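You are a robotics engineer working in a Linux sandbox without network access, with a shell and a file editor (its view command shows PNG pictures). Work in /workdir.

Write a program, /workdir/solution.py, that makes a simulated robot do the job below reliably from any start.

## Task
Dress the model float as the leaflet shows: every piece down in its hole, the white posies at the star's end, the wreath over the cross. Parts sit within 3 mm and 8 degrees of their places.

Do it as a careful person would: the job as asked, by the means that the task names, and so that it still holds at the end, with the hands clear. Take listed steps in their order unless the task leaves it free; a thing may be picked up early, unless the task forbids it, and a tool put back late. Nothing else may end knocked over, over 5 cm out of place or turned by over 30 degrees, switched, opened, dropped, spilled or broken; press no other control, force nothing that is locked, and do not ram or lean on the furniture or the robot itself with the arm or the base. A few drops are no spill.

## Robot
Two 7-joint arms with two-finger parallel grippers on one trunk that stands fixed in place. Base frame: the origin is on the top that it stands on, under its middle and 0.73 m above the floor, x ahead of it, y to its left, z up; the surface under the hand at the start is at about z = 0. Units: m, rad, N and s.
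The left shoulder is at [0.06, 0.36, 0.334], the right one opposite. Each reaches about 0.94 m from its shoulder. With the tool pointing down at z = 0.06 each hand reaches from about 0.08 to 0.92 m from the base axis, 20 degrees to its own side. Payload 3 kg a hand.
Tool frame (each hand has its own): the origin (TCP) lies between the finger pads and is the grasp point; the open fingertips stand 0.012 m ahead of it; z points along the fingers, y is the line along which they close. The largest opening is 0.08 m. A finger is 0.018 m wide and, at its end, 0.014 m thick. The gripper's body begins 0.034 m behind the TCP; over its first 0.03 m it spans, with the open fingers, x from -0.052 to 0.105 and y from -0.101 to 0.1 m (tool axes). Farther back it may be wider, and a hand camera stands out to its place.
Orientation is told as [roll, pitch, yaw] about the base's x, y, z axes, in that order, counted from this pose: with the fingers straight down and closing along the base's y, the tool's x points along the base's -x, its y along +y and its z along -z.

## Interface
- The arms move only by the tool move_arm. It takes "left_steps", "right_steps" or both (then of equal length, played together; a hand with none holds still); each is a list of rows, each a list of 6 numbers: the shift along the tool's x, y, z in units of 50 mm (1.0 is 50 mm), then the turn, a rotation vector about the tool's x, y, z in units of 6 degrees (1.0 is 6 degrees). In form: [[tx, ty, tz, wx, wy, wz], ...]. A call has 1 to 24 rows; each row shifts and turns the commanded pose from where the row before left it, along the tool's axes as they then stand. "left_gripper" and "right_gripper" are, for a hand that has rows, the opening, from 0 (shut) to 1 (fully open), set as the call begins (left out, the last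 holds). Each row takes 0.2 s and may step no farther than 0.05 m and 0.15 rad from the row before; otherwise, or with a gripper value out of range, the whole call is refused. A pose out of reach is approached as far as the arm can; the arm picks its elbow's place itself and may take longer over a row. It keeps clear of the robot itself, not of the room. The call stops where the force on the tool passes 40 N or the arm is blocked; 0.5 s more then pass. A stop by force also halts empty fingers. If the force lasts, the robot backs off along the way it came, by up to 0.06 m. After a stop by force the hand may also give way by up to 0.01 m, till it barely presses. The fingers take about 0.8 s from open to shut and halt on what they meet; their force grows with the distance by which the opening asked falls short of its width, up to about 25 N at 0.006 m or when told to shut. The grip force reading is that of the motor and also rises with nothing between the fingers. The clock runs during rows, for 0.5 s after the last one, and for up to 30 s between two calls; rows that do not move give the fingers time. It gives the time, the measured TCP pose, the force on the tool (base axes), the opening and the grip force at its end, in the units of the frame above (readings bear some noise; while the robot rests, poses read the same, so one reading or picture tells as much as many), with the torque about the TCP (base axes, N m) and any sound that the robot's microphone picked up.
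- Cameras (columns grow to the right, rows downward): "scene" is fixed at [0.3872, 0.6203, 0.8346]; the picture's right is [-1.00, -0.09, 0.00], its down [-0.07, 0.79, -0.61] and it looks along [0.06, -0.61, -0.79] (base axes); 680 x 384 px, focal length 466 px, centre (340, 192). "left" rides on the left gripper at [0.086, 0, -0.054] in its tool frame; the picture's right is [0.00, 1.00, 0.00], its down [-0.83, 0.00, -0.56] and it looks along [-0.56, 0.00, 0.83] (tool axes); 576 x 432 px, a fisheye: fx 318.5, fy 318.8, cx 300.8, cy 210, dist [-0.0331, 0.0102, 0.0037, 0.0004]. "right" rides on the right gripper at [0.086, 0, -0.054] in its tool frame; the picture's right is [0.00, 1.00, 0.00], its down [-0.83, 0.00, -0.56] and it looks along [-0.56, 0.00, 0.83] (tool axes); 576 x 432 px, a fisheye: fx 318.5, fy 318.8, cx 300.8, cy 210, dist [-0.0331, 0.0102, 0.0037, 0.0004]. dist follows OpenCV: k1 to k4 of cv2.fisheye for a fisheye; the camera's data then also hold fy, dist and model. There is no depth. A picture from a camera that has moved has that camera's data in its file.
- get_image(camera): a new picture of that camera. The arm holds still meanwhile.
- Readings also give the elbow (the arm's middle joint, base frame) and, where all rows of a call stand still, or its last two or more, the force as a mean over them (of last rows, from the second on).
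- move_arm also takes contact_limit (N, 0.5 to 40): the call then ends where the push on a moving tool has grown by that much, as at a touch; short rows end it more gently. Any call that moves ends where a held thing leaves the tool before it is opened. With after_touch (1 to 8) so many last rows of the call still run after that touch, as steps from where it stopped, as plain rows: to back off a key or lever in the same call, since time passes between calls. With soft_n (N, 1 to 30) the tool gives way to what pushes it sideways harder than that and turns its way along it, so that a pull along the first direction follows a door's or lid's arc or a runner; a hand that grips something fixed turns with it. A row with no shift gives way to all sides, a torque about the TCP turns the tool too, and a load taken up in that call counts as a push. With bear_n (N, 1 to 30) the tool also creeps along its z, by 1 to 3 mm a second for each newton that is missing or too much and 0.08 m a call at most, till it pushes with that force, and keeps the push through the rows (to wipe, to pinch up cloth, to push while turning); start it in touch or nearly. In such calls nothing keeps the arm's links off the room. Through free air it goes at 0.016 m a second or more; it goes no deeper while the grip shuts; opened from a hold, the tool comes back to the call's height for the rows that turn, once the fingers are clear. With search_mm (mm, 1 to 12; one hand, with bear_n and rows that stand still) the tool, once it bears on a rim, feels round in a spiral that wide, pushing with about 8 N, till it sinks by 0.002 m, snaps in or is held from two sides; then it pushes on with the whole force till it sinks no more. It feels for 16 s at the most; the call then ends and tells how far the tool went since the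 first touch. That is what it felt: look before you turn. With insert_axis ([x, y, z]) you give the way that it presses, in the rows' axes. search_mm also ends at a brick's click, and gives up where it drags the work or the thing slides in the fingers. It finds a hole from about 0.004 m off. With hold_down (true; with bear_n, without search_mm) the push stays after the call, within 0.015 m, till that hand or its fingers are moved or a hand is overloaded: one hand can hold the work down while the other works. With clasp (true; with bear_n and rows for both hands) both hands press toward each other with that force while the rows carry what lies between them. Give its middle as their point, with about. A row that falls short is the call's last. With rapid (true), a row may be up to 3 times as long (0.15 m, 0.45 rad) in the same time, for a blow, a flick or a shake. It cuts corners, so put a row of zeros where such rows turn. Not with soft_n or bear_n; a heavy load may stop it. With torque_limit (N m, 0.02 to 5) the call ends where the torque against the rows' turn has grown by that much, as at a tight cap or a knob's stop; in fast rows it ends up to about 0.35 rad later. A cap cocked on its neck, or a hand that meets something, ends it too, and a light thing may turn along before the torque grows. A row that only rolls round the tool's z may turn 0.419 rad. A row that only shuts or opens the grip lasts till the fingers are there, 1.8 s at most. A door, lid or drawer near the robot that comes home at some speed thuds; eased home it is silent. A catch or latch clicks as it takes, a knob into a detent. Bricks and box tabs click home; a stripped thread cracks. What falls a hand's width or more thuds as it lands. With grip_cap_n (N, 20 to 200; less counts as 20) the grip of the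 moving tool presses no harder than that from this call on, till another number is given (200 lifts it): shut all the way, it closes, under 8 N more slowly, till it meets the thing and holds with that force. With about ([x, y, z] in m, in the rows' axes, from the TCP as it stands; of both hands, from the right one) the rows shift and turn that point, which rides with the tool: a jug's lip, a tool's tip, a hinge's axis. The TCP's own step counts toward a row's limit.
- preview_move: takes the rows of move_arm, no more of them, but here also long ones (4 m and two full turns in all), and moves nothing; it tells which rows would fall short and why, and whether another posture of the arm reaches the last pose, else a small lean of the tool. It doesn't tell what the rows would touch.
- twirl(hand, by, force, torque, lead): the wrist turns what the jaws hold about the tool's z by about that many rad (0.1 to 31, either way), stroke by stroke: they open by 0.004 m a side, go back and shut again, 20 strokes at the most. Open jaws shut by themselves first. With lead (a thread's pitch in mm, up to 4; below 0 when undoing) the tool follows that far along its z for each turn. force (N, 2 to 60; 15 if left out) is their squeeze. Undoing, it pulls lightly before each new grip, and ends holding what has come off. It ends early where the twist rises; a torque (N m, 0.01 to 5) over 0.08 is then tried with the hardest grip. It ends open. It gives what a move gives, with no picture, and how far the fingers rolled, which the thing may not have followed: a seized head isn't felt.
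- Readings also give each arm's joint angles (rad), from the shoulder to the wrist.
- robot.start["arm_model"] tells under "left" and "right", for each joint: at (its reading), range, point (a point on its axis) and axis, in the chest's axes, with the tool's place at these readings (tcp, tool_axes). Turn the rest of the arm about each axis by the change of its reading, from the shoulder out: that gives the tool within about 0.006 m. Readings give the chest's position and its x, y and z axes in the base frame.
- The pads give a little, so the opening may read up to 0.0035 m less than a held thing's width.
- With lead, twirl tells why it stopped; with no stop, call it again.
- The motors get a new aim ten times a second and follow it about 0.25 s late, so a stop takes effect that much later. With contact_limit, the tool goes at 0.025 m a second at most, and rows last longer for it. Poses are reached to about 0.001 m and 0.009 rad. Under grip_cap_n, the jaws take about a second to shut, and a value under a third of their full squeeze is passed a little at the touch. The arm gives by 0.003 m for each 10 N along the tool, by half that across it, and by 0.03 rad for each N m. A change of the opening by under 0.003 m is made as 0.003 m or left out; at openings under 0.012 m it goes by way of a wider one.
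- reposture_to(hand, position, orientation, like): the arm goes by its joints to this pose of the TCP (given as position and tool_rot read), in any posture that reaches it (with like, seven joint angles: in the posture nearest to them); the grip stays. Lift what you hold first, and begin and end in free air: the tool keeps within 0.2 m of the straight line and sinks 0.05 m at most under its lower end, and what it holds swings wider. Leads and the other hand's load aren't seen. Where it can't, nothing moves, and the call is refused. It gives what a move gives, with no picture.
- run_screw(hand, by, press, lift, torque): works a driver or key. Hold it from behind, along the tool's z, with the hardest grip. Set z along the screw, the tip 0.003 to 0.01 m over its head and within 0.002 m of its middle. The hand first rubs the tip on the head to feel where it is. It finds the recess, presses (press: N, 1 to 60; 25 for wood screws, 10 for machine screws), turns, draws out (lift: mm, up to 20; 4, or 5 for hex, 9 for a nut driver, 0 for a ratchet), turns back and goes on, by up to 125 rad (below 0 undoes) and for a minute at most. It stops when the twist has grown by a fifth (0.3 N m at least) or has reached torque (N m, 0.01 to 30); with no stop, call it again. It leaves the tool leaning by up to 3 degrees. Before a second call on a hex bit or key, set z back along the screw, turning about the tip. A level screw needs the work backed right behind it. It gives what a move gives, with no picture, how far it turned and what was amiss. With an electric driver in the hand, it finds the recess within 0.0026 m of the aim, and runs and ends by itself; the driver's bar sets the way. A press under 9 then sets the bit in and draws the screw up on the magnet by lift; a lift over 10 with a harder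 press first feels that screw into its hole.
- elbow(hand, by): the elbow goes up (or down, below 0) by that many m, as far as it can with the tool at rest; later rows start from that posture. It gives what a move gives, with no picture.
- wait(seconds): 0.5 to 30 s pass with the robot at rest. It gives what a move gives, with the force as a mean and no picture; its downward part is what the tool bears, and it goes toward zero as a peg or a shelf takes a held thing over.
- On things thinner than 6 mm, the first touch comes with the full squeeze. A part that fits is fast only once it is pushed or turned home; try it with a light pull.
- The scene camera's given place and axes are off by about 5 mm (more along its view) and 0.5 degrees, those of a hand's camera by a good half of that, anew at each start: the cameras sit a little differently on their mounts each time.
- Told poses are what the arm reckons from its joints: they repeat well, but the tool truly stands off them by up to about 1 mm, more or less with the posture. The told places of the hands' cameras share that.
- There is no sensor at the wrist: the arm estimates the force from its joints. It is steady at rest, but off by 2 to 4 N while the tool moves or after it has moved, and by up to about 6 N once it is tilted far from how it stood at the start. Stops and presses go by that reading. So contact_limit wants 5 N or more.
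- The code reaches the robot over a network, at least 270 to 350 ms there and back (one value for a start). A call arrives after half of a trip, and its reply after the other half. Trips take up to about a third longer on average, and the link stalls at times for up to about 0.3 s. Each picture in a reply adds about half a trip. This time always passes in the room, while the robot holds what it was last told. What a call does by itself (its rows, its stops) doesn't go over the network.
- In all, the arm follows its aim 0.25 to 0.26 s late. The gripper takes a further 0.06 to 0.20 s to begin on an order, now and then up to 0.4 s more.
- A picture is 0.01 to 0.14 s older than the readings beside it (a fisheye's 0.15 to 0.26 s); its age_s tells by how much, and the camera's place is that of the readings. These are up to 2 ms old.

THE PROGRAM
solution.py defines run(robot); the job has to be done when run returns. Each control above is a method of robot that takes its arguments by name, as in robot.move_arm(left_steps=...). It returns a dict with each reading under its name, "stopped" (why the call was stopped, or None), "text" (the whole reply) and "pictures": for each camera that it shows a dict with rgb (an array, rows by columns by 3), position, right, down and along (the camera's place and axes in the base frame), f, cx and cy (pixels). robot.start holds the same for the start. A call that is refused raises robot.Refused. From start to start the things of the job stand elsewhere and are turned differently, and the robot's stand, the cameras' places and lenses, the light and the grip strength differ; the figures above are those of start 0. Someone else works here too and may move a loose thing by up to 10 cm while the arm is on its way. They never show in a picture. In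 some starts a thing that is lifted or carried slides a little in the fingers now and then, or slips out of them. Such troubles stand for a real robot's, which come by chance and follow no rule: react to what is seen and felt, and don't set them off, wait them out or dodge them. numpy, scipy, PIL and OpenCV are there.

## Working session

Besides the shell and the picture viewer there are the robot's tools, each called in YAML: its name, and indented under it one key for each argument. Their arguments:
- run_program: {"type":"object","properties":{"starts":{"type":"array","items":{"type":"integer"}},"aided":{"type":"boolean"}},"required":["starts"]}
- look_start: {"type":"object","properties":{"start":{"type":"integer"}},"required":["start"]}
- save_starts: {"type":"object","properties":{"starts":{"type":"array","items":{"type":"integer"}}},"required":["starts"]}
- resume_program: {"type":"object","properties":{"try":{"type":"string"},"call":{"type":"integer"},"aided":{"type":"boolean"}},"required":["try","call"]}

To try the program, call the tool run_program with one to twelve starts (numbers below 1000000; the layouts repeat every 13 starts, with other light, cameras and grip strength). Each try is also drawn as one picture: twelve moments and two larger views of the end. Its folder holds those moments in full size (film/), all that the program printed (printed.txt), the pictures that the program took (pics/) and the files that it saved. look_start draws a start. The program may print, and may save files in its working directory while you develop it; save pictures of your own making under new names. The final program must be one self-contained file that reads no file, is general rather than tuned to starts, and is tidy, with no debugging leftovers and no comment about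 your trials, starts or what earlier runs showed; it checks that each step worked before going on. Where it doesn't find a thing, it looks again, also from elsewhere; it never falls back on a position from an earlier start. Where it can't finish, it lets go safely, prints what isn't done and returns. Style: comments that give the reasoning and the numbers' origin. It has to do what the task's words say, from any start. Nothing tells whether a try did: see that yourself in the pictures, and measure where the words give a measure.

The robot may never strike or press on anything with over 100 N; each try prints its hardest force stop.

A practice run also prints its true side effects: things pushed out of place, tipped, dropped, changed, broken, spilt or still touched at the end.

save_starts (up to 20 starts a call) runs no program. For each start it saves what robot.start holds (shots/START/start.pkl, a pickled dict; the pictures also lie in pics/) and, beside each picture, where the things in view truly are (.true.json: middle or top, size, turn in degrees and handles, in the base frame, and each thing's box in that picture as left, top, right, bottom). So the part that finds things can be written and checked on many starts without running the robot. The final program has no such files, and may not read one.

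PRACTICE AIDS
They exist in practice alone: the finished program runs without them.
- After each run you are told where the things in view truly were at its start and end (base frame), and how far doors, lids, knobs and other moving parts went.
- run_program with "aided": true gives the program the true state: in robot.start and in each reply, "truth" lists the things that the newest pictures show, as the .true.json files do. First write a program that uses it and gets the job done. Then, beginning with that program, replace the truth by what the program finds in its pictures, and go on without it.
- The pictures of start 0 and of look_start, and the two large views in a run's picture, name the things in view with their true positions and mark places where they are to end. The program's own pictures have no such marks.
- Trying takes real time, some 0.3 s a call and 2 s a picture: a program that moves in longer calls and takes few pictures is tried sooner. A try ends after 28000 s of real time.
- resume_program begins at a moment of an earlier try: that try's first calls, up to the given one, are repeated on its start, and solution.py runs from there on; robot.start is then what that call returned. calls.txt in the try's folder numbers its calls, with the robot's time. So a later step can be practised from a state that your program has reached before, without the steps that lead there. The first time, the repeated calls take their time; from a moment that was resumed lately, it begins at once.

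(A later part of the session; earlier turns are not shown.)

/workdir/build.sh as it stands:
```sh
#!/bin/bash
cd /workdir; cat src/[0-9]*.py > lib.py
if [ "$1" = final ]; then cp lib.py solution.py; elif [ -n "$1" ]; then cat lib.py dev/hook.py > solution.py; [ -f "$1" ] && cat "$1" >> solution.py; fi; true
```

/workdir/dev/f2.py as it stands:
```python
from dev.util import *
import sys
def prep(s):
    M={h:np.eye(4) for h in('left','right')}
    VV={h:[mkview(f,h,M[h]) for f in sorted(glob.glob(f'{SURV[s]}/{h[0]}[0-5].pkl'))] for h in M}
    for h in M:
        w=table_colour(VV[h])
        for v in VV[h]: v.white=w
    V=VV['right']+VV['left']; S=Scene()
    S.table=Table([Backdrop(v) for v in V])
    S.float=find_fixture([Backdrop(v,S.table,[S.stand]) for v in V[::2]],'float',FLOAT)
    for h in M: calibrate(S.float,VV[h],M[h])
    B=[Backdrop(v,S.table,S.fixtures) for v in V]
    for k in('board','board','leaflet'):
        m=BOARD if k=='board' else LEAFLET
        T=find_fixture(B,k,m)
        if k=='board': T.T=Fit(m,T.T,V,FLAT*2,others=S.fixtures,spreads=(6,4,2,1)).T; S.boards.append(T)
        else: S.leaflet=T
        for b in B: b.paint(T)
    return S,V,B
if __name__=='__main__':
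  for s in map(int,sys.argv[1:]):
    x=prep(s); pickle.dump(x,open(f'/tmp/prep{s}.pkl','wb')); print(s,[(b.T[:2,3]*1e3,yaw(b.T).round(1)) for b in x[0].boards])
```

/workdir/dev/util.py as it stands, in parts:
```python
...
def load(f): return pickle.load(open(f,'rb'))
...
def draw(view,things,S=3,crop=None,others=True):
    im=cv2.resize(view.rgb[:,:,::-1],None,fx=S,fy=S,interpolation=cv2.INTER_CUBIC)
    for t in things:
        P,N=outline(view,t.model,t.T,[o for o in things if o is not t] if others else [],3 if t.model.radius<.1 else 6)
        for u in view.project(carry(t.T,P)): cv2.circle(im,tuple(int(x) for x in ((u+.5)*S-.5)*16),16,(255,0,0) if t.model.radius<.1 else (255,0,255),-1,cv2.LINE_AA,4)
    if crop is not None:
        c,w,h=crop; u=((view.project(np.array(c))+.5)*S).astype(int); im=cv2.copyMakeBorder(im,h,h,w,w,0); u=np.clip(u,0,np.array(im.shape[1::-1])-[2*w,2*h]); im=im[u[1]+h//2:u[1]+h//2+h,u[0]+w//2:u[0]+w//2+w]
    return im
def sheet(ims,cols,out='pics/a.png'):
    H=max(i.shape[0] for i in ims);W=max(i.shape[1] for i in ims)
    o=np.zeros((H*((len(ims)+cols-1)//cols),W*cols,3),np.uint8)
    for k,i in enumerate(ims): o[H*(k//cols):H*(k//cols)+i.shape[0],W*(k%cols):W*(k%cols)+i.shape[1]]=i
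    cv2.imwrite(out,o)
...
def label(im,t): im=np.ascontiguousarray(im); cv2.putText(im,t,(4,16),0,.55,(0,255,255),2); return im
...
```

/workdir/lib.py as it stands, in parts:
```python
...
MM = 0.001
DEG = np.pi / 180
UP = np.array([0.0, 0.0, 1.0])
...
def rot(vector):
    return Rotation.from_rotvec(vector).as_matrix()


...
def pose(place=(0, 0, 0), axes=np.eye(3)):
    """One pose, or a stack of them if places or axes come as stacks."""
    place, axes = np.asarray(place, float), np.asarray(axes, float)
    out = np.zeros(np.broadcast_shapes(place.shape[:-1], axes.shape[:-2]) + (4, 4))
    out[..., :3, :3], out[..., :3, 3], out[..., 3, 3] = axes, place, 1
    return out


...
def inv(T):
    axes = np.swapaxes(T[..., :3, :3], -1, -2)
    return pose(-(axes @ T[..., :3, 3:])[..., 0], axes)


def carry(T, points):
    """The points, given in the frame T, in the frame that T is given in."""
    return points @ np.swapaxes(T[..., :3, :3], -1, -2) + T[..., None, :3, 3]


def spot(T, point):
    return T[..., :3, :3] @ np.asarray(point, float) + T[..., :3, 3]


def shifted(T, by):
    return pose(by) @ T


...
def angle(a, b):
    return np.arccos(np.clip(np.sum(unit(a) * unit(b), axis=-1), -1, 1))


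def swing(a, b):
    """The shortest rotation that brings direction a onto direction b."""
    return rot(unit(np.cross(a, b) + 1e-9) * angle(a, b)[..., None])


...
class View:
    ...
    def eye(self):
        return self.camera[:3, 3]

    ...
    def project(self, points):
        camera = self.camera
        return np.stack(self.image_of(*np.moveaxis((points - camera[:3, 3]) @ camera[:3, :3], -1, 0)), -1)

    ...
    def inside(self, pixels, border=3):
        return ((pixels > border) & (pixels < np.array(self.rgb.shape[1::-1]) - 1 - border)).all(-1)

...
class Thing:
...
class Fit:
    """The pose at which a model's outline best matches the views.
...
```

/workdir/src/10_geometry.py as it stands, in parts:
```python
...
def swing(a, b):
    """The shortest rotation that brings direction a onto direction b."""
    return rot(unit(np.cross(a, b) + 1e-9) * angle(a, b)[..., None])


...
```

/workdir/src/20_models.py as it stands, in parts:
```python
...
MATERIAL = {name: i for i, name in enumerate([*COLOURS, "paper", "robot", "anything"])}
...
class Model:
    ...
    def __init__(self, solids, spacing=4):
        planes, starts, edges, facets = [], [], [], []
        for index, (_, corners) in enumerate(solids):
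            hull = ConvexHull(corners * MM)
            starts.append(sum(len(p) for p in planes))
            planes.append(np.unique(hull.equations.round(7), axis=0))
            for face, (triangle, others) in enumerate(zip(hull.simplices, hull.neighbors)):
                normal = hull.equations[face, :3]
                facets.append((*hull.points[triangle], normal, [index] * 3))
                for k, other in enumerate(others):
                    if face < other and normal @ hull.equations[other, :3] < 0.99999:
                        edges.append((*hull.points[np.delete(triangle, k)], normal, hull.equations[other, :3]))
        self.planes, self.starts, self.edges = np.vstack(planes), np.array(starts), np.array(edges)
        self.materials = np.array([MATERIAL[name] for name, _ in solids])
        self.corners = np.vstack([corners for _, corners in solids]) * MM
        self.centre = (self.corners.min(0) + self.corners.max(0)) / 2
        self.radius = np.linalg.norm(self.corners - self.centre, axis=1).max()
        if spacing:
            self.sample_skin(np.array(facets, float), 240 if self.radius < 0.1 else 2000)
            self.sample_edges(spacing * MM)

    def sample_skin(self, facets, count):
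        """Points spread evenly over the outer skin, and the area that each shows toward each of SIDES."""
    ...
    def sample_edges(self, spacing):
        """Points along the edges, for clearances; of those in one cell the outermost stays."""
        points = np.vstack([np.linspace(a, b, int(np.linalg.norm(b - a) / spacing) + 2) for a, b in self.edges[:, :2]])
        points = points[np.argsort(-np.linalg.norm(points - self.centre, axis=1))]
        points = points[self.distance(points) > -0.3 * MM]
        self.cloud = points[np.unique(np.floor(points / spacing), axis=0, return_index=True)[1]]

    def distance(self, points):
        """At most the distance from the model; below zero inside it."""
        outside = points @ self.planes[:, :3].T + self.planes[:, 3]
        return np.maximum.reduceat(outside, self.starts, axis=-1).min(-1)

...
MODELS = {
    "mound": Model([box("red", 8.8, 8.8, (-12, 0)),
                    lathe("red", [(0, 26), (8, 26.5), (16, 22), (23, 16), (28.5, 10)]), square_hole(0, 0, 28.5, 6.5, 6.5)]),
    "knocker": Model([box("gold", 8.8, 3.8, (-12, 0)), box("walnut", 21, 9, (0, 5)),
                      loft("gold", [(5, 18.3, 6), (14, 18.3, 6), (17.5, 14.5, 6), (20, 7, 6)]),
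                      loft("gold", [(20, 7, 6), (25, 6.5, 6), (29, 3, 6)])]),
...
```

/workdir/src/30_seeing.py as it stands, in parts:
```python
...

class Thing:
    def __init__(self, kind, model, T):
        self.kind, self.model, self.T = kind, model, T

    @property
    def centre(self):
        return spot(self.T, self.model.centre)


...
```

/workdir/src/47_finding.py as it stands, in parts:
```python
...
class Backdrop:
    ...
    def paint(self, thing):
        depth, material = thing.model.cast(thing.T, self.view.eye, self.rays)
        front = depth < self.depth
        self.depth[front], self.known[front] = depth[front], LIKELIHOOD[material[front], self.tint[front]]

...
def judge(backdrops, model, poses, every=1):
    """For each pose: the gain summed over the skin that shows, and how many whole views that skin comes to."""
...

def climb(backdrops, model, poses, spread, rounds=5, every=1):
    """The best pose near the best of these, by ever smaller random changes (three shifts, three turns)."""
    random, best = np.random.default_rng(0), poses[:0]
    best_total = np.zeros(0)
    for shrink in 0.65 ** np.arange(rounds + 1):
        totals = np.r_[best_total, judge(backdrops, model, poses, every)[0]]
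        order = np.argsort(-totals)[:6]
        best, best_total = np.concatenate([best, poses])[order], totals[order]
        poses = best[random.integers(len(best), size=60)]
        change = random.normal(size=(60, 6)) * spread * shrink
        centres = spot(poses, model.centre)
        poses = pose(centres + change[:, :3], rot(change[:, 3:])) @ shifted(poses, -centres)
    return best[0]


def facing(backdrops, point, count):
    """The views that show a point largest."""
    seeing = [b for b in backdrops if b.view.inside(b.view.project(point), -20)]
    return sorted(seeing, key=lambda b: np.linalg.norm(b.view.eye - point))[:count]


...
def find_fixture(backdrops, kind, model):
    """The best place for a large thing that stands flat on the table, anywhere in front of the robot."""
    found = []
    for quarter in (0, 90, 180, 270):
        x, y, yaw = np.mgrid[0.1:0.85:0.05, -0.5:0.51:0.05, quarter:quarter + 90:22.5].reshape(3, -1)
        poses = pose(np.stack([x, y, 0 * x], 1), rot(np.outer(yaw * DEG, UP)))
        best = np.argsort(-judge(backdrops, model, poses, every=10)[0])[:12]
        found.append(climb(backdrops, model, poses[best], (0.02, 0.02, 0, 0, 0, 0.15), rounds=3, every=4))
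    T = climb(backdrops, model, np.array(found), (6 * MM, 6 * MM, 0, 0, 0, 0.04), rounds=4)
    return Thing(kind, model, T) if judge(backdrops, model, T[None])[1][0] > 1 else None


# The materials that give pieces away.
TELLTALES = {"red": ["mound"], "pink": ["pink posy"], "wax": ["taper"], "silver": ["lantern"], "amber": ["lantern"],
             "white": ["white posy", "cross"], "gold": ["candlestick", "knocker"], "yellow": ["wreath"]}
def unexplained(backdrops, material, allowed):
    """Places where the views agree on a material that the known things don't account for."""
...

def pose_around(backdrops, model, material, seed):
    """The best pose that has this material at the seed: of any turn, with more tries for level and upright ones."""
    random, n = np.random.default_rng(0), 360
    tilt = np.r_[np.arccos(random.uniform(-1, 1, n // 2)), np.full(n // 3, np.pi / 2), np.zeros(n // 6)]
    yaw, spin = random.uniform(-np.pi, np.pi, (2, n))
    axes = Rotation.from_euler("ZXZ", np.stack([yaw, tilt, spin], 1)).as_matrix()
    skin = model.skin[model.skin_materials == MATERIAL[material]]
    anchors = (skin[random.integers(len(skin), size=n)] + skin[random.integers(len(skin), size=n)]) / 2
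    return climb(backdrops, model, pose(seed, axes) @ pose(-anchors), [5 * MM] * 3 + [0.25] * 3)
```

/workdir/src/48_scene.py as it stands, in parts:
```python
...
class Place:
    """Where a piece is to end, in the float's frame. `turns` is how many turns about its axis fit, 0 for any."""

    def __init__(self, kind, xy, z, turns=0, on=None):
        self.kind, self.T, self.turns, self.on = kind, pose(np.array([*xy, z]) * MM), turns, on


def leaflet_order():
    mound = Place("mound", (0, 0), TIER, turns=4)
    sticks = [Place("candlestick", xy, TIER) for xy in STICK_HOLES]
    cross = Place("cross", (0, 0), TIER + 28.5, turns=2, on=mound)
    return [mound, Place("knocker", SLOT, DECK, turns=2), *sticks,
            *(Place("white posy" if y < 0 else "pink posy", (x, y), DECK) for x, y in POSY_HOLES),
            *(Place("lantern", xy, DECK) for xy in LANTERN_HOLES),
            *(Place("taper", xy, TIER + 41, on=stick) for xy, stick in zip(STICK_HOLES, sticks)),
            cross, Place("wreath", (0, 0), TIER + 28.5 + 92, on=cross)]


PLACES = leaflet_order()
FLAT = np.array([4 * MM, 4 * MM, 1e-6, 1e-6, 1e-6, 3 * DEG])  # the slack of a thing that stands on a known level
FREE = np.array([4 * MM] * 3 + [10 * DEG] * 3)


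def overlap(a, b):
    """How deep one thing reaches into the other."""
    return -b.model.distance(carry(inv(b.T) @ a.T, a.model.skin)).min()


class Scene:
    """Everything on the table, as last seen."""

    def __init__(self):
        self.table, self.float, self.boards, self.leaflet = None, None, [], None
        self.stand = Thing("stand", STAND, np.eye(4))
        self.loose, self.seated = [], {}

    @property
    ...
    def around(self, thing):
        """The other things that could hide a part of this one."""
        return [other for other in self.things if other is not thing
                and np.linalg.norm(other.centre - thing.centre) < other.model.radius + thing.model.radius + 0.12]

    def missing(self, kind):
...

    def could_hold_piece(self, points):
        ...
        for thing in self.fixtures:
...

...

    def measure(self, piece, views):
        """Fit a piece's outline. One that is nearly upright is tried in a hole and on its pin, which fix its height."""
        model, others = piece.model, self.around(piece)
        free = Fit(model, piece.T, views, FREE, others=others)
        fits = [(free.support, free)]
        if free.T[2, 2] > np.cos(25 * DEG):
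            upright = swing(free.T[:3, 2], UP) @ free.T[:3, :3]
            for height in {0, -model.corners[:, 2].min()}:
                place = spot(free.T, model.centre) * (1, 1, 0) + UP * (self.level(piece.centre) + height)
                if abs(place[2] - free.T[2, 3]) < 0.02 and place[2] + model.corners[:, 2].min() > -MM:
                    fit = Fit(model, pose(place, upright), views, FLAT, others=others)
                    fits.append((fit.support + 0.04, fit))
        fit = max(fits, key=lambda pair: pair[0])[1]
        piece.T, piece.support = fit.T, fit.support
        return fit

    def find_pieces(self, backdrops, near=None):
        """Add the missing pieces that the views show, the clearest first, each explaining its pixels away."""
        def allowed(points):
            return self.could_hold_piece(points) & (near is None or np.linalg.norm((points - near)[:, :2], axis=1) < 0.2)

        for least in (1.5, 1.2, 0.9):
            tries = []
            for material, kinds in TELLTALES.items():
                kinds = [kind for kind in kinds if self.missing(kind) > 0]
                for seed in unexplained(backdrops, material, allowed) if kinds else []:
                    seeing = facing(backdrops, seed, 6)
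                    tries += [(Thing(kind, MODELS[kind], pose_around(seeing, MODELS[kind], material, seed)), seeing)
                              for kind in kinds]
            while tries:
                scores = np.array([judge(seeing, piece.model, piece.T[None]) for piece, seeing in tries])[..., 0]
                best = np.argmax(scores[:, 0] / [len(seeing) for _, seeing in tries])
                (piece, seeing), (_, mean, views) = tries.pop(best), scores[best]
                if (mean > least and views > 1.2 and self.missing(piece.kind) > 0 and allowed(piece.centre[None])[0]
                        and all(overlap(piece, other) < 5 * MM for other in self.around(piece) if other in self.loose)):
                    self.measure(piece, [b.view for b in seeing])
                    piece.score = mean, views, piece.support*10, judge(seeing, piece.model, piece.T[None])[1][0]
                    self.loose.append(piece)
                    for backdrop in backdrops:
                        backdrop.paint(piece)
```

```bash
cd /workdir && python3 - <<'E'
s=open('src/20_models.py').read()
s=s.replace('''            self.sample_edges(spacing * MM)
''','''            self.sample_edges(spacing * MM)
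            self.find_rests()
''')
s=s.replace('''    def distance(self, points):''','''    def find_rests(self):
        """The poses in which it can lie on a level face with its centre over the origin; the first is in a hole."""
        faces, weight = ConvexHull(self.corners).equations, self.skin.mean(0) * (0, 0, 1)
        height = -(faces[:, :3] @ weight + faces[:, 3])
        feet = weight + faces[:, :3] * height[:, None]
        stable = np.flatnonzero((feet @ faces[:, :3].T + faces[:, 3]).max(1) < 1e-6)
        alike = np.round(np.stack([faces[stable, 2] * 20, height[stable] / MM / 2], 1))
        faces = faces[stable[np.unique(alike, axis=0, return_index=True)[1]]]
        rests = pose(np.outer(-faces[:, 3], UP), swing(faces[:, :3], -UP))
        self.rests = np.concatenate([np.eye(4)[None], shifted(rests, spot(rests, self.centre) * (-1, -1, 0))])

    def distance(self, points):''')
open('src/20_models.py','w').write(s)
s=open('src/47_finding.py').read()
i=s.index('def pose_around')
s=s[:i]+'''def poses_around(backdrops, model, material, seed, level):
    """The best two poses that have this material at the seed: at rest on the level under it, and of any turn."""
    random, n = np.random.default_rng(0), 240
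    skin = model.skin[model.skin_materials == MATERIAL[material]]
    anchors = pose(skin[random.integers(len(skin), size=(2, n))].mean(0))
    rests = model.rests[random.integers(0 if level > 0 else 1, len(model.rests), n)]
    rests = pose(UP * level, rot(np.outer(random.uniform(-np.pi, np.pi, n), UP))) @ rests
    rests = shifted(rests, (seed - (rests @ anchors)[:, :3, 3]) * (1, 1, 0))
    free = pose(seed, Rotation.from_quat(random.normal(size=(n, 4))).as_matrix()) @ inv(anchors)
    return (climb(backdrops, model, rests, (5 * MM, 5 * MM, 0, 0, 0, 0.25), rounds=4, every=2),
            climb(backdrops, model, free, [5 * MM] * 3 + [0.25] * 3, rounds=6, every=2))
'''
open('src/47_finding.py','w').write(s)
s=open('src/48_scene.py').read()
i=s.index('    def measure('); 
s=s[:i]+'''    def measure(self, piece, views):
        """Fit a piece's outline: freely, as it may lean on something, and in each way to rest that comes close."""
        model, others, centre = piece.model, self.around(piece), piece.centre
        level = self.level(centre)
        fits = [(Fit(model, piece.T, views, FREE, others=others), 0.0)]
        for rest in model.rests[0 if level > 0 else 1:]:
            # Of the turns about the axis that look alike, take the one nearest to the piece's.
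            count = TURNS[piece.kind] or 36
            axes = piece.T[:3, :3] @ rot(np.outer(np.arange(count) * 2 * np.pi / count, UP))
            off = angle(axes @ rest[2, :3], UP)
            axes = swing(axes[off.argmin()] @ rest[2, :3], UP) @ axes[off.argmin()]
            place = np.r_[centre[:2], level + spot(rest, model.centre)[2]]
            if off.min() < 30 * DEG and abs(place[2] - centre[2]) < 0.015:
                fits.append((Fit(model, pose(place - axes @ model.centre, axes), views, FLAT, others=others), 0.05))
        fit = max(fits, key=lambda pair: pair[0].support + pair[1])[0]
        piece.T, piece.support = fit.T, fit.support
        return fit

    def find_pieces(self, backdrops, near=None):
        """Add the missing pieces that the views show, the clearest first, each explaining its pixels away."""
        def allowed(points):
            return self.could_hold_piece(points) & (near is None or np.linalg.norm((points - near)[:, :2], axis=1) < 0.2)

        for least in (1.7, 1.3, 1.0):
            tries = []
            for material, kinds in TELLTALES.items():
                kinds = [kind for kind in kinds if self.missing(kind) > 0]
                for seed in unexplained(backdrops, material, allowed) if kinds else []:
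                    seeing = facing(backdrops, seed, 5)
                    for kind in kinds:
                        poses = poses_around(seeing, MODELS[kind], material, seed, self.level(seed))
                        # With three more freedoms a free pose always matches a little better.
                        tries += [(Thing(kind, MODELS[kind], T), seeing, trust) for T, trust in zip(poses, (1, 0.88))]
            while tries:
                scores = np.array([judge(seeing, piece.model, piece.T[None]) for piece, seeing, _ in tries])[..., 0]
                good = (scores[:, 1] > least) & (scores[:, 2] > 1.2) & [self.missing(t[0].kind) > 0 for t in tries]
                order = np.argsort(-scores[:, 0] * [trust / len(seeing) for _, seeing, trust in tries])
                tries = [tries[k] for k in order if good[k]]
                if tries:
                    piece, seeing, _ = tries.pop(0)
                    if (allowed(piece.centre[None])[0] and all(overlap(piece, other) < 5 * MM for other in self.loose)
                            and self.measure(piece, [b.view for b in seeing]).support > 0.33):
                        piece.score = judge(seeing, piece.model, piece.T[None])[1][0], piece.support*10
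                        self.loose.append(piece)
                        for backdrop in backdrops:
                            backdrop.paint(piece)
'''
s=s.replace('''    """Where a piece is to end, in the float's frame. `turns` is how many turns about its axis fit, 0 for any."""

    def __init__(self, kind, xy, z, turns=0, on=None):
        self.kind, self.T, self.turns, self.on = kind, pose(np.array([*xy, z]) * MM), turns, on
''','''    """Where a piece is to end, in the float's frame, and the place of the piece that carries it."""

    def __init__(self, kind, xy, z, on=None):
        self.kind, self.T, self.on = kind, pose(np.array([*xy, z]) * MM), on
''').replace(', turns=4','').replace(', turns=2','')
s=s.replace('''PLACES = leaflet_order()
''','''PLACES = leaflet_order()
TURNS = {kind: {"mound": 4, "knocker": 2, "cross": 2}.get(kind, 0) for kind in MODELS}  # like turns in a circle; 0: round
''')
open('src/48_scene.py','w').write(s)
E
./build.sh; export OMP_NUM_THREADS=1 OPENBLAS_NUM_THREADS=1; python3 -c "
from dev.util import *
for k,m in MODELS.items(): print(k,[(round(np.degrees(angle(r[:3,2],UP))),round(spot(r,m.centre)[2]*1e3,1)) for r in m.rests])
"; (python3 -m dev.f2 0 1 2 3 4 5 6 >/dev/null & python3 -m dev.f2 7 8 22 10 11 12 > /dev/null; wait);  python3 -m dev.f3 q 0 1 2 3 4 5 6 > /tmp/o1 &  python3 -m dev.f3 q 7 8 22 10 11 12 > /tmp/o2; wait; cat /tmp/o1 /tmp/o2
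```

```text
mound [(0, np.float64(8.3)), (0, np.float64(20.3)), (35, np.float64(21.7)), (86, np.float64(26.2)), (130, np.float64(21.6)), (137, np.float64(21.6)), (109, np.float64(25.8))]
knocker [(0, np.float64(8.5)), (0, np.float64(20.5)), (45, np.float64(20.8)), (97, np.float64(8.5)), (136, np.float64(16.7)), (109, np.float64(26.2))]
candlestick [(0, np.float64(14.0)), (0, np.float64(26.0)), (94, np.float64(10.7)), (109, np.float64(35.4))]
white posy [(0, np.float64(23.2)), (0, np.float64(35.2)), (86, np.float64(12.4)), (109, np.float64(50.8))]
pink posy [(0, np.float64(23.2)), (0, np.float64(35.2)), (86, np.float64(12.4)), (109, np.float64(50.8))]
lantern [(0, np.float64(33.5)), (0, np.float64(45.5)), (88, np.float64(12.4)), (109, np.float64(67.8))]
taper [(0, np.float64(15.8)), (0, np.float64(29.7)), (90, np.float64(5.9)), (109, np.float64(40.3))]
cross [(0, np.float64(56.0)), (0, np.float64(70.0)), (73, np.float64(44.9)), (90, np.float64(7.0)), (147, np.float64(59.9)), (109, np.float64(107.3))]
wreath [(0, np.float64(7.0)), (0, np.float64(7.0)), (90, np.float64(19.0)), (109, np.float64(11.7))]
t 9.9   lantern      [252. 104.  32.] tilt 88 [1.9 5.6] (no truth)
0 missing {} unmatched truth [] lowest [1.71 1.86 2.09]
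t 9.5   pink posy    [ 648. -325.   15.] tilt 99 [1.8 4.5] ** pink posy [-0.8  6.2  2. ] tilt85
  candlestick  [262.  27.  11.] tilt 94 [2.5 4.2] (no truth)
1 missing {} unmatched truth [] lowest [1.75 1.97 2.08]
t 10.7   lantern      [111. 219.  12.] tilt 88 [2.  5.3] (no truth)
  candlestick  [150. 276.  11.] tilt 94 [2.7 5.6] (no truth)
  knocker      [689.  -4.  10.] tilt 81 [2.  5.7] ** knocker [-0.8  0.2  1.2] tilt97
2 missing {} unmatched truth [] lowest [2.   2.02 2.3 ]
t 10.6   lantern      [211. 325.  12.] tilt 88 [2.2 6. ] (no truth)
  white posy   [ 639. -328.   12.] tilt 86 [1.9 4. ] ** white posy [-0.8  4.3 -0.6] tilt85
3 missing {} unmatched truth [] lowest [0.99 1.92 2.  ]
t 10.1   lantern      [ 454. -160.   45.] tilt 30 [2.4 6.9] ** lantern [-1.9  0.8  4.1] tilt30
4 missing {} unmatched truth [] lowest [1.91 2.04 2.07]
t 10.6   lantern      [107. 228.  12.] tilt 88 [1.8 5.7] (no truth)
  knocker      [547. -67.   7.] tilt 68 [1.7 4.6] ** knocker [-0.6 -2.1 -1.7] tilt97
5 missing {} unmatched truth [] lowest [1.67 1.78 1.8 ]
t 9.9   lantern      [252.  19.  43.] tilt 31 [2.7 6.3] (no truth)
  white posy   [305.  64.  12.] tilt 86 [2.8 5. ] ** white posy [  5.3  -7.7 -14.6] tilt47
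6 missing {} unmatched truth [] lowest [2.24 2.29 2.3 ]
t 9.4 7 missing {} unmatched truth [] lowest [2.01 2.16 2.2 ]
t 10.0   mound        [ 59. 168.  22.] tilt 35 [2.  5.3] (no truth)
  lantern      [ 32. -59.  24.] tilt 94 [1.8 3.7] (no truth)
  knocker      [552. -54.  16.] tilt 9 [1.4 4.1] ** knocker [-3.7 -0.6  6.5] tilt97
8 missing {} unmatched truth [('little lantern', [0.621, -0.252, 0.054])] lowest [1.45 1.83 1.9 ]
t 10.4   lantern      [119. 204.  12.] tilt 88 [2.2 5.9] (no truth)
  candlestick  [131. 263.  11.] tilt 94 [2.7 7. ] (no truth)
  candlestick  [ 731. -255.   11.] tilt 94 [2.7 6.7] ** candlestick [ 0.8 -3.2 -0.3] tilt93
  candlestick  [ 654. -308.   26.] tilt 0 [2.2 7.4] ** candlestick [-0.1 -3.1  0. ] tilt0
22 missing {} unmatched truth [] lowest [1.7  2.14 2.18]
t 10.9   lantern      [127. 220.  12.] tilt 88 [2.2 6. ] (no truth)
  white posy   [ 448. -168.   12.] tilt 86 [2.1 4.5] (no truth)
  lantern      [ 460. -170.   35.] tilt 18 [1.3 5.1] ** lantern [ -2.4  -5.8 -12. ] tilt24
10 missing {} unmatched truth [('white posy', [0.793, -0.169, 0.013])] lowest [1.3  1.77 2.07]
t 9.4   candlestick  [145. 264.  11.] tilt 94 [2.7 6.3] (no truth)
  knocker      [709. -32.  11.] tilt 82 [2.  4.2] ** knocker [-0.1  4.2  1.5] tilt97
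11 missing {} unmatched truth [] lowest [2.02 2.26 2.31]
t 10.8   lantern      [120. 204.  12.] tilt 88 [2.3 6.3] (no truth)
  candlestick  [171. 293.  11.] tilt 94 [2.6 6.5] (no truth)
12 missing {} unmatched truth [] lowest [2.03 2.21 2.26]
```

```bash
cd /workdir && sed -i 's/    return rot(unit(np.cross(a, b) + 1e-9) \* angle(a, b)\[..., None\])/    return rot(unit(np.cross(a, b + np.array([1e-6, 2e-6, 0]))) * angle(a, b)[..., None])/' src/10_geometry.py && ./build.sh && cat > dev/f5.py <<'E'
from dev.util import *
import sys
ims=[]
for a in sys.argv[1:]:
    s,x,y=map(int,a.split(',')); S,V=load(f'/tmp/found{s}.pkl'); c=np.array([x,y,20])*MM
    vs=sorted([v for v in V if v.inside(v.project(c),-20)],key=lambda v:np.linalg.norm(v.eye-c))[:5]
    for v in vs: ims.append(label(draw(v,S.things,S=3,crop=(c,340,300)),f'{s} {v.name}'))
    while len(ims)%5: ims.append(ims[-1]*0)
sheet(ims,5)
E
python3 -m dev.f5 10,461,-163 6,300,70 8,32,-59 1,649,-331 8,552,-54
```

```text
(no output)
```

View /workdir/pics/a.png

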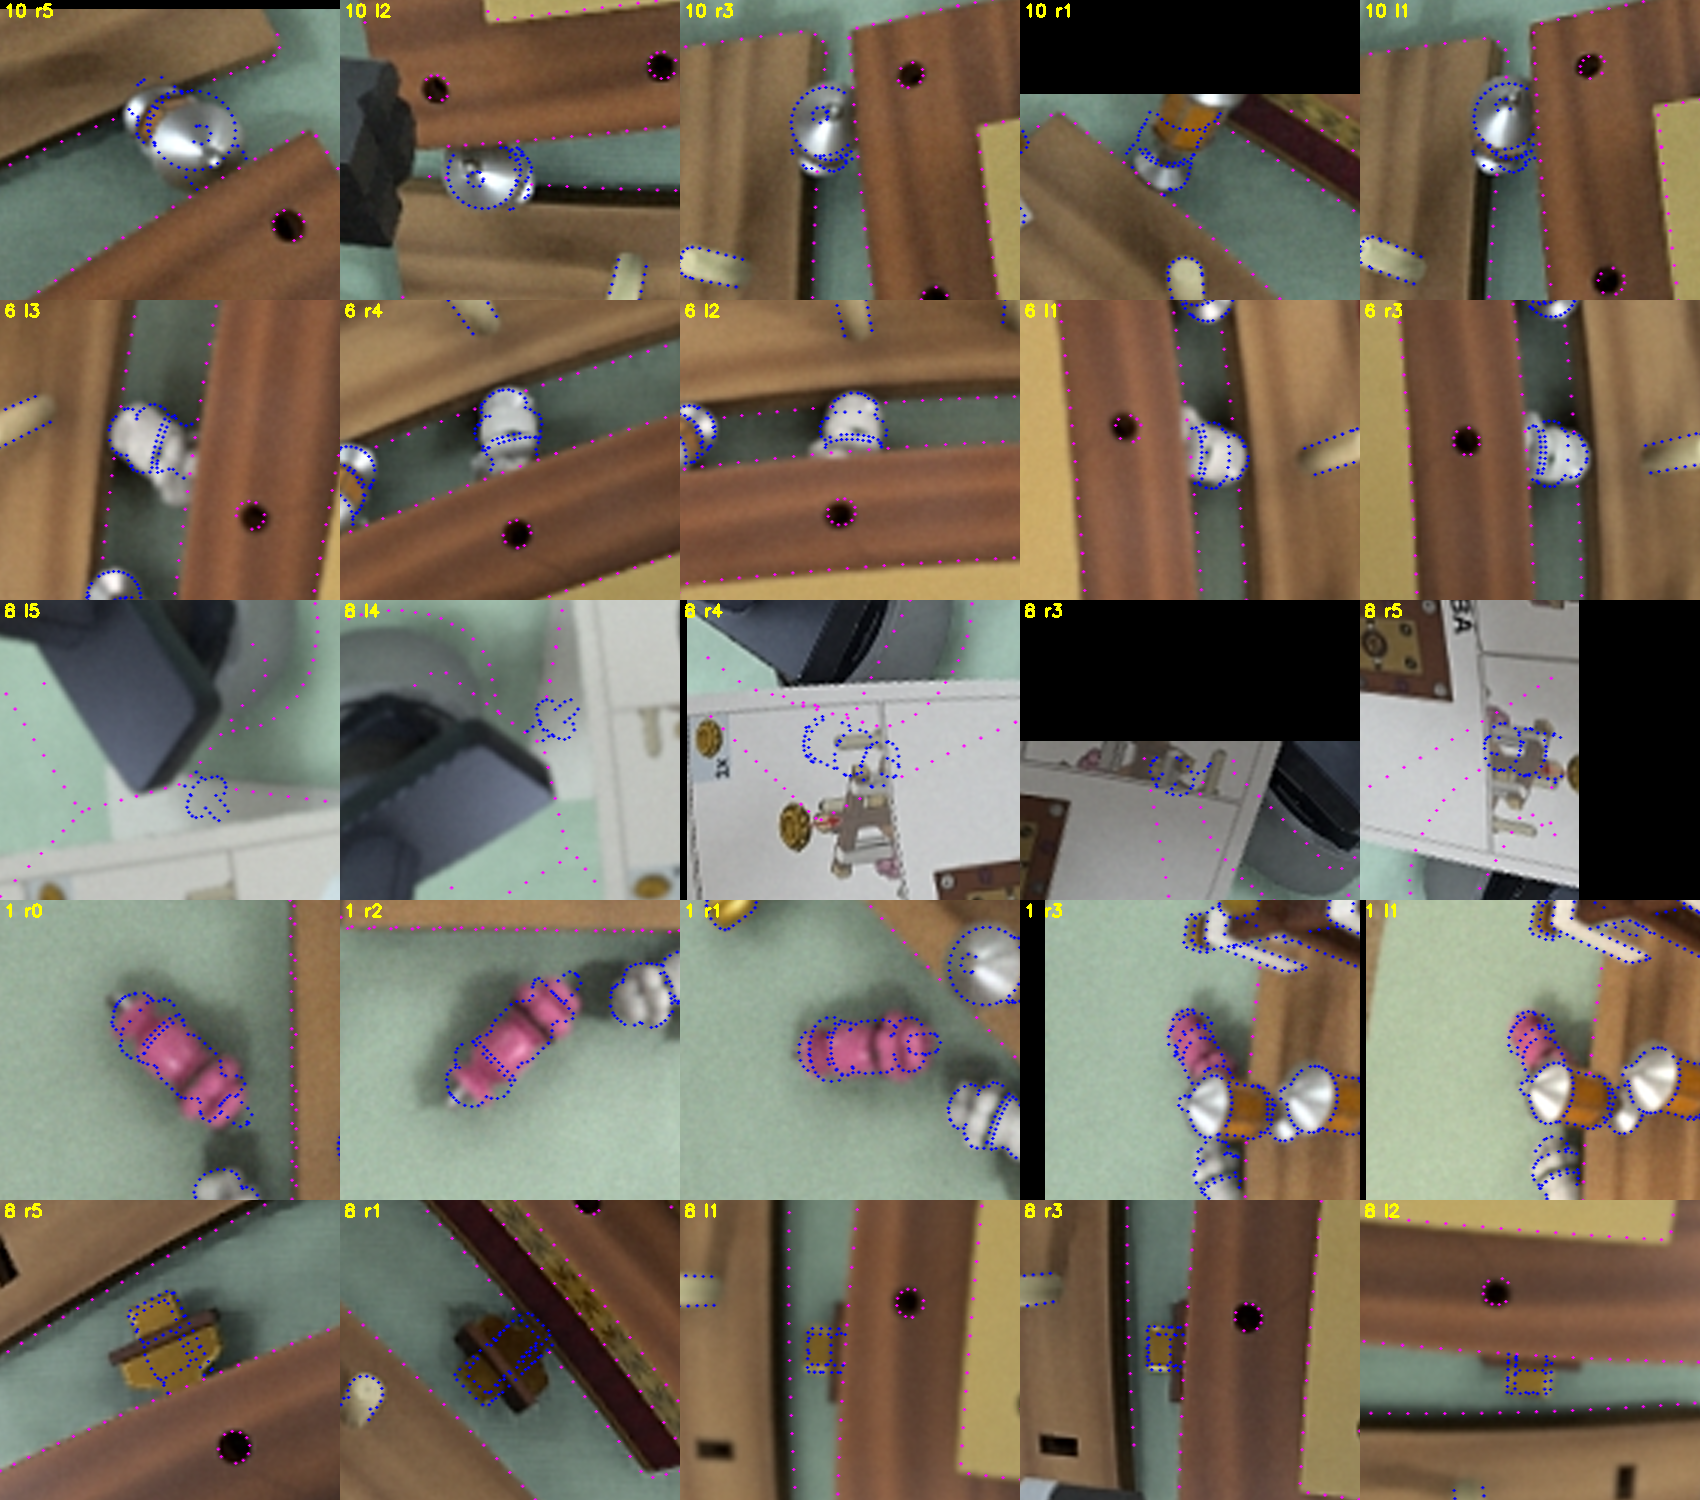

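```bash
cd /workdir && python3 - <<'E'
s=open('src/47_finding.py').read()
i=s.index('def climb('); j=s.index('def facing(')
s=s[:i]+'''def distinct(poses, totals, count, turns):
    """The best of the poses that differ by 40 degrees or 4 cm, for a thing that has so many like turns about its axis."""
    chosen, totals = [], totals.copy()
    while len(chosen) < count and np.isfinite(totals).any():
        chosen.append(poses[totals.argmax()])
        change = inv(chosen[-1]) @ poses
        spin = np.angle(np.exp(1j * turns * np.arctan2(change[:, 1, 0], change[:, 0, 0]))) / max(turns, 1)
        totals[(change[:, 2, 2] > np.cos(40 * DEG)) & (np.abs(spin) < 40 * DEG)
               & (np.linalg.norm(change[:, :3, 3], axis=1) < 0.04)] = -np.inf
    return np.array(chosen)


def climb(backdrops, model, poses, spreads, rounds, every=1):
    """Better each pose by ever smaller random changes (three shifts, three turns). Gives the poses and their totals."""
    random, each = np.random.default_rng(0), np.arange(len(poses))
    for shrink in 0.72 ** np.arange(rounds):
        change = random.normal(size=(20, len(poses), 6)) * spreads * shrink
        change[0] = 0
        centres = spot(poses, model.centre)
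        tries = pose(centres + change[..., :3], rot(change[..., 3:].reshape(-1, 3)).reshape(20, -1, 3, 3)) @ shifted(poses, -centres)
        totals = judge(backdrops, model, tries.reshape(-1, 4, 4), every)[0].reshape(20, -1)
        poses = tries[totals.argmax(0), each]
    return poses, totals.max(0)


'''+s[j:]
i=s.index('    found = []\n    for quarter'); j=s.index('# The materials that give')
s=s[:i]+'''    x, y, yaw = np.mgrid[0.1:0.85:0.05, -0.5:0.51:0.05, 0:360:24].reshape(3, -1)
    poses = pose(np.stack([x, y, 0 * x], 1), rot(np.outer(yaw * DEG, UP)))
    totals = np.concatenate([judge(backdrops, model, part, every=10)[0] for part in np.array_split(poses, 4)])
    poses, totals = climb(backdrops, model, distinct(poses, totals, 12, 1), (0.025, 0.025, 0, 0, 0, 0.2), 6, every=5)
    poses, totals = climb(backdrops, model, distinct(poses, totals, 2, 1), (8 * MM, 8 * MM, 0, 0, 0, 0.05), 7)
    T = poses[totals.argmax()]
    return Thing(kind, model, T) if judge(backdrops, model, T[None])[1][0] > 1 else None


'''+s[j:]
i=s.index('def poses_around')
s=s[:i]+'''def guesses_around(backdrops, kind, material, seed, level):
    """Good poses of a piece that have this material at the seed: at rest on the level under it, and of any turn."""
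    model, random, n = MODELS[kind], np.random.default_rng(0), 200
    skin = model.skin[model.skin_materials == MATERIAL[material]]
    anchors = pose(skin[random.integers(len(skin), size=(2, n))].mean(0))
    rests = model.rests[random.integers(0 if level > 0 else 1, len(model.rests), n)]
    rests = pose(UP * level, rot(np.outer(random.uniform(-np.pi, np.pi, n), UP))) @ rests
    rests = shifted(rests, (seed - (rests @ anchors)[:, :3, 3]) * (1, 1, 0))
    free = pose(seed, Rotation.from_quat(random.normal(size=(n, 4))).as_matrix()) @ inv(anchors)
    guesses = []
    for poses, slack, rounds in ((rests, FLAT, 5), (free, FREE, 8)):
        poses = distinct(poses, judge(backdrops, model, poses, every=2)[0], 4, TURNS[kind])
        poses, totals = climb(backdrops, model, poses, slack * 1.5, rounds, every=2)
        guesses += [Thing(kind, model, T, slack) for T in distinct(poses, totals, 3, TURNS[kind])]
    return guesses
'''
open('src/47_finding.py','w').write(s)
s=open('src/30_seeing.py').read()
s=s.replace('''class Thing:
    def __init__(self, kind, model, T):
        self.kind, self.model, self.T = kind, model, T
''','''# How far a fit may move a thing (three shifts, three turns) that rests on a known level, and one that leans on something.
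FLAT = np.array([4 * MM, 4 * MM, 1e-6, 1e-6, 1e-6, 10 * DEG])
FREE = np.array([4 * MM] * 3 + [10 * DEG] * 3)


class Thing:
    def __init__(self, kind, model, T, slack=FLAT):
        self.kind, self.model, self.T, self.slack = kind, model, T, slack
''')
open('src/30_seeing.py','w').write(s)
s=open('src/48_scene.py').read()
i=s.index('TURNS ='); j=s.index('def overlap'); k=s.index('class Scene')
s=s[:i]+'''

def overlap(piece, thing):
    """How deep a piece, but for its pin, reaches into another thing."""
    body = piece.model.skin[piece.model.skin[:, 2] > 0]
    return -thing.model.distance(carry(inv(thing.T) @ piece.T, body)).min()


'''+s[k:]
i=s.index('    def measure('); 
s=s[:i]+'''    def fit(self, thing, views, **options):
        fit = Fit(thing.model, thing.T, views, thing.slack, others=self.around(thing), **options)
        thing.T = fit.T
        return fit

    def rate(self, guess, backdrops):
        """How well a guess at a piece matches in colour and outline once it is fitted; 0 if it can't be right."""
        support = self.fit(guess, [b.view for b in backdrops]).support
        total, mean, views = np.ravel(judge(backdrops, guess.model, guess.T[None]))
        guess.score = mean, support*10
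        if (support < 0.33 or mean < 1 or views < 1.2 or not self.could_hold_piece(guess.centre[None])[0]
                or carry(guess.T, guess.model.corners)[:, 2].min() < -6 * MM
                or any(overlap(guess, other) > 5 * MM for other in self.around(guess))):
            return 0.0
        # With three more freedoms a leaning pose always matches a little better.
        return total / len(backdrops) * support * (1 if guess.slack is FLAT else 0.85)

    def find_pieces(self, backdrops, near=None):
        """Add the missing pieces that the views show, the clearest first, each explaining its pixels away."""
        def allowed(points):
            return self.could_hold_piece(points) & (near is None or np.linalg.norm((points - near)[:, :2], axis=1) < 0.2)

        for least in (1.7, 1.0):
            guesses = []
            for material, kinds in TELLTALES.items():
                kinds = [kind for kind in kinds if self.missing(kind) > 0]
                for seed in unexplained(backdrops, material, allowed) if kinds else []:
                    seeing = facing(backdrops, seed, 5)
                    guesses += [(guess, seeing) for kind in kinds
                                for guess in guesses_around(seeing, kind, material, seed, self.level(seed))]
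            while guesses := self.ranked(guesses, least):
                leader, seeing = guesses[0]
                rivals = [guess for guess, _ in guesses if np.linalg.norm(guess.centre - leader.centre) < 0.02][:6]
                guesses = [pair for pair in guesses if pair[0] not in rivals]
                rates = [self.rate(guess, seeing) for guess in rivals]
                if max(rates) > 0:
                    self.loose.append(rivals[np.argmax(rates)])
                    for backdrop in backdrops:
                        backdrop.paint(self.loose[-1])

    def ranked(self, guesses, least):
        """The guesses that are still open and explain enough, the best first and each only once."""
        scored, kept = [], []
        for guess, seeing in guesses:
            if self.missing(guess.kind) > 0 and all(np.linalg.norm(guess.centre - p.centre) > 0.012 for p in self.loose):
                total, mean, _ = np.ravel(judge(seeing, guess.model, guess.T[None]))
                if mean > least:
                    scored.append((total / len(seeing), guess, seeing))
        for _, guess, seeing in sorted(scored, key=lambda entry: -entry[0]):
            if not any(guess.kind == other.kind and guess.slack is other.slack and guess.T[:3, 2] @ other.T[:3, 2] > 0.95
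                       and np.linalg.norm(guess.centre - other.centre) < 5 * MM
                       and not TURNS[guess.kind] for other, _ in kept):
                kept.append((guess, seeing))
        return kept
'''
open('src/48_scene.py','w').write(s)
s=open('src/20_models.py').read()
s+='''TURNS = {kind: {"mound": 4, "knocker": 2, "cross": 2}.get(kind, 0) for kind in MODELS}  # like turns in a circle; 0: round
'''
open('src/20_models.py','w').write(s)
E
sed -i 's/FLAT\*2/FLAT*2/' dev/f2.py; ./build.sh; export OMP_NUM_THREADS=1 OPENBLAS_NUM_THREADS=1; (python3 -m dev.f2 0 1 2 3 4 5 6 >/dev/null & python3 -m dev.f2 7 8 22 10 11 12 > /dev/null; wait);  python3 -m dev.f3 q 0 1 2 3 4 5 6 > /tmp/o1 &  python3 -m dev.f3 q 7 8 22 10 11 12 > /tmp/o2; wait; cat /tmp/o1 /tmp/o2; python3 -m dev.f4 8 r2 r4 l5 l2
```

```text
t 15.3   lantern      [252. 104.  32.] tilt 88 [1.9 5.7] (no truth)
0 missing {'cross': 1} unmatched truth [('wooden cross', [0.529, -0.256, 0.076])] lowest [1.71 1.86 2.27]
t 15.7   candlestick  [261.  26.  11.] tilt 94 [2.6 4.2] (no truth)
1 missing {'cross': 1} unmatched truth [('wooden cross', [0.529, -0.256, 0.076])] lowest [1.91 1.96 2.33]
t 15.7   lantern      [111. 219.  12.] tilt 88 [2.  5.5] (no truth)
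  candlestick  [150. 276.  11.] tilt 94 [2.7 5.5] (no truth)
2 missing {'knocker': 1} unmatched truth [('brass knocker', [0.69, -0.004, 0.009])] lowest [1.98 2.1  2.28]
t 16.5   lantern      [211. 325.  12.] tilt 88 [2.2 6. ] (no truth)
  taper        [ 580. -117.   50.] tilt 180 [2.4 5.2] ** taper [-1.2 -0.5 12.7] tilt0
3 missing {'cross': 1} unmatched truth [('wooden cross', [0.529, -0.256, 0.076])] lowest [1.84 2.12 2.16]
t 17.4   lantern      [ 454. -159.   47.] tilt 30 [2.7 7.1] ** lantern [-2.   1.6  5.5] tilt30
4 missing {'white posy': 1, 'cross': 1} unmatched truth [('white posy', [0.663, -0.297, 0.013]), ('wooden cross', [0.529, -0.256, 0.076])] lowest [1.95 2.08 2.33]
t 15.3   lantern      [105. 229.  12.] tilt 88 [1.9 6. ] (no truth)
  candlestick  [542. -61.  11.] tilt 94 [1.9 4.4] ** knocker [-6.1  3.8  1.7] tilt97
  taper        [ 584. -119.   35.] tilt 8 [2.4 6.7] ** taper [ 2.7 -3.3 -1.5] tilt0
  cross        [ 530. -256.   90.] tilt 0 [1.1 3.4] ** cross [ 0.7 -0.1 14. ] tilt0
5 missing {'knocker': 1} unmatched truth [('gilt candlestick', [0.579, -0.38, 0.026])] lowest [1.06 1.85 1.87]
t 17.3   lantern      [252.  19.  43.] tilt 31 [2.6 6.4] (no truth)
  cross        [ 528. -255.   90.] tilt 0 [1.1 4. ] ** cross [-0.6  1.5 14. ] tilt0
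6 missing {} unmatched truth [] lowest [1.14 2.06 2.24]
t 14.5 7 missing {'cross': 1} unmatched truth [('wooden cross', [0.53, -0.275, 0.076])] lowest [1.82 2.08 2.36]
t 16.7   candlestick  [548. -50.  11.] tilt 94 [1.8 5. ] ** knocker [-7.7  2.9  1.7] tilt97
  taper        [ 579. -116.   50.] tilt 0 [2.2 5.3] ** taper [-1.6  0.  12.8] tilt0
  knocker      [ 678. -253.   35.] tilt 49 [1.3 4.9] ** candlestick [-5.7  3.9  8.7] tilt0
8 missing {} unmatched truth [] lowest [1.26 1.84 2.09]
t 15.3   lantern      [120. 204.  12.] tilt 88 [2.3 5.8] (no truth)
  candlestick  [131. 263.  11.] tilt 94 [2.7 7. ] (no truth)
  candlestick  [ 731. -255.   11.] tilt 94 [2.7 6.8] ** candlestick [ 0.8 -3.2 -0.3] tilt93
22 missing {} unmatched truth [] lowest [1.71 2.14 2.15]
t 17.1   lantern      [127. 221.  12.] tilt 88 [2.1 6.2] (no truth)
  lantern      [ 459. -163.   52.] tilt 23 [2.5 5.8] ** lantern [-2.9  0.6  5.2] tilt24
  cross        [ 528. -256.   90.] tilt 0 [1.1 4. ] ** cross [-1.4  0.5 14. ] tilt0
  knocker      [752. -62.  12.] tilt 78 [1.3 4.2] ** knocker [-2.  -2.4  2.8] tilt97
10 missing {} unmatched truth [] lowest [1.14 1.33 2.1 ]
t 14.8   candlestick  [145. 264.  11.] tilt 94 [2.7 6.3] (no truth)
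  knocker      [709. -32.   8.] tilt 97 [1.5 4.4] ** knocker [-0.3  3.6 -0.5] tilt97
11 missing {} unmatched truth [] lowest [1.47 2.28 2.32]
t 15.1   lantern      [120. 203.  14.] tilt 92 [2.4 6.5] (no truth)
  knocker      [743. -84.  19.] tilt 102 [1.7 3.9] ** knocker [-0.3 -0.6  9.7] tilt97
  candlestick  [171. 293.  11.] tilt 94 [2.6 6.5] (no truth)
12 missing {} unmatched truth [] lowest [1.69 1.97 2.13]
```

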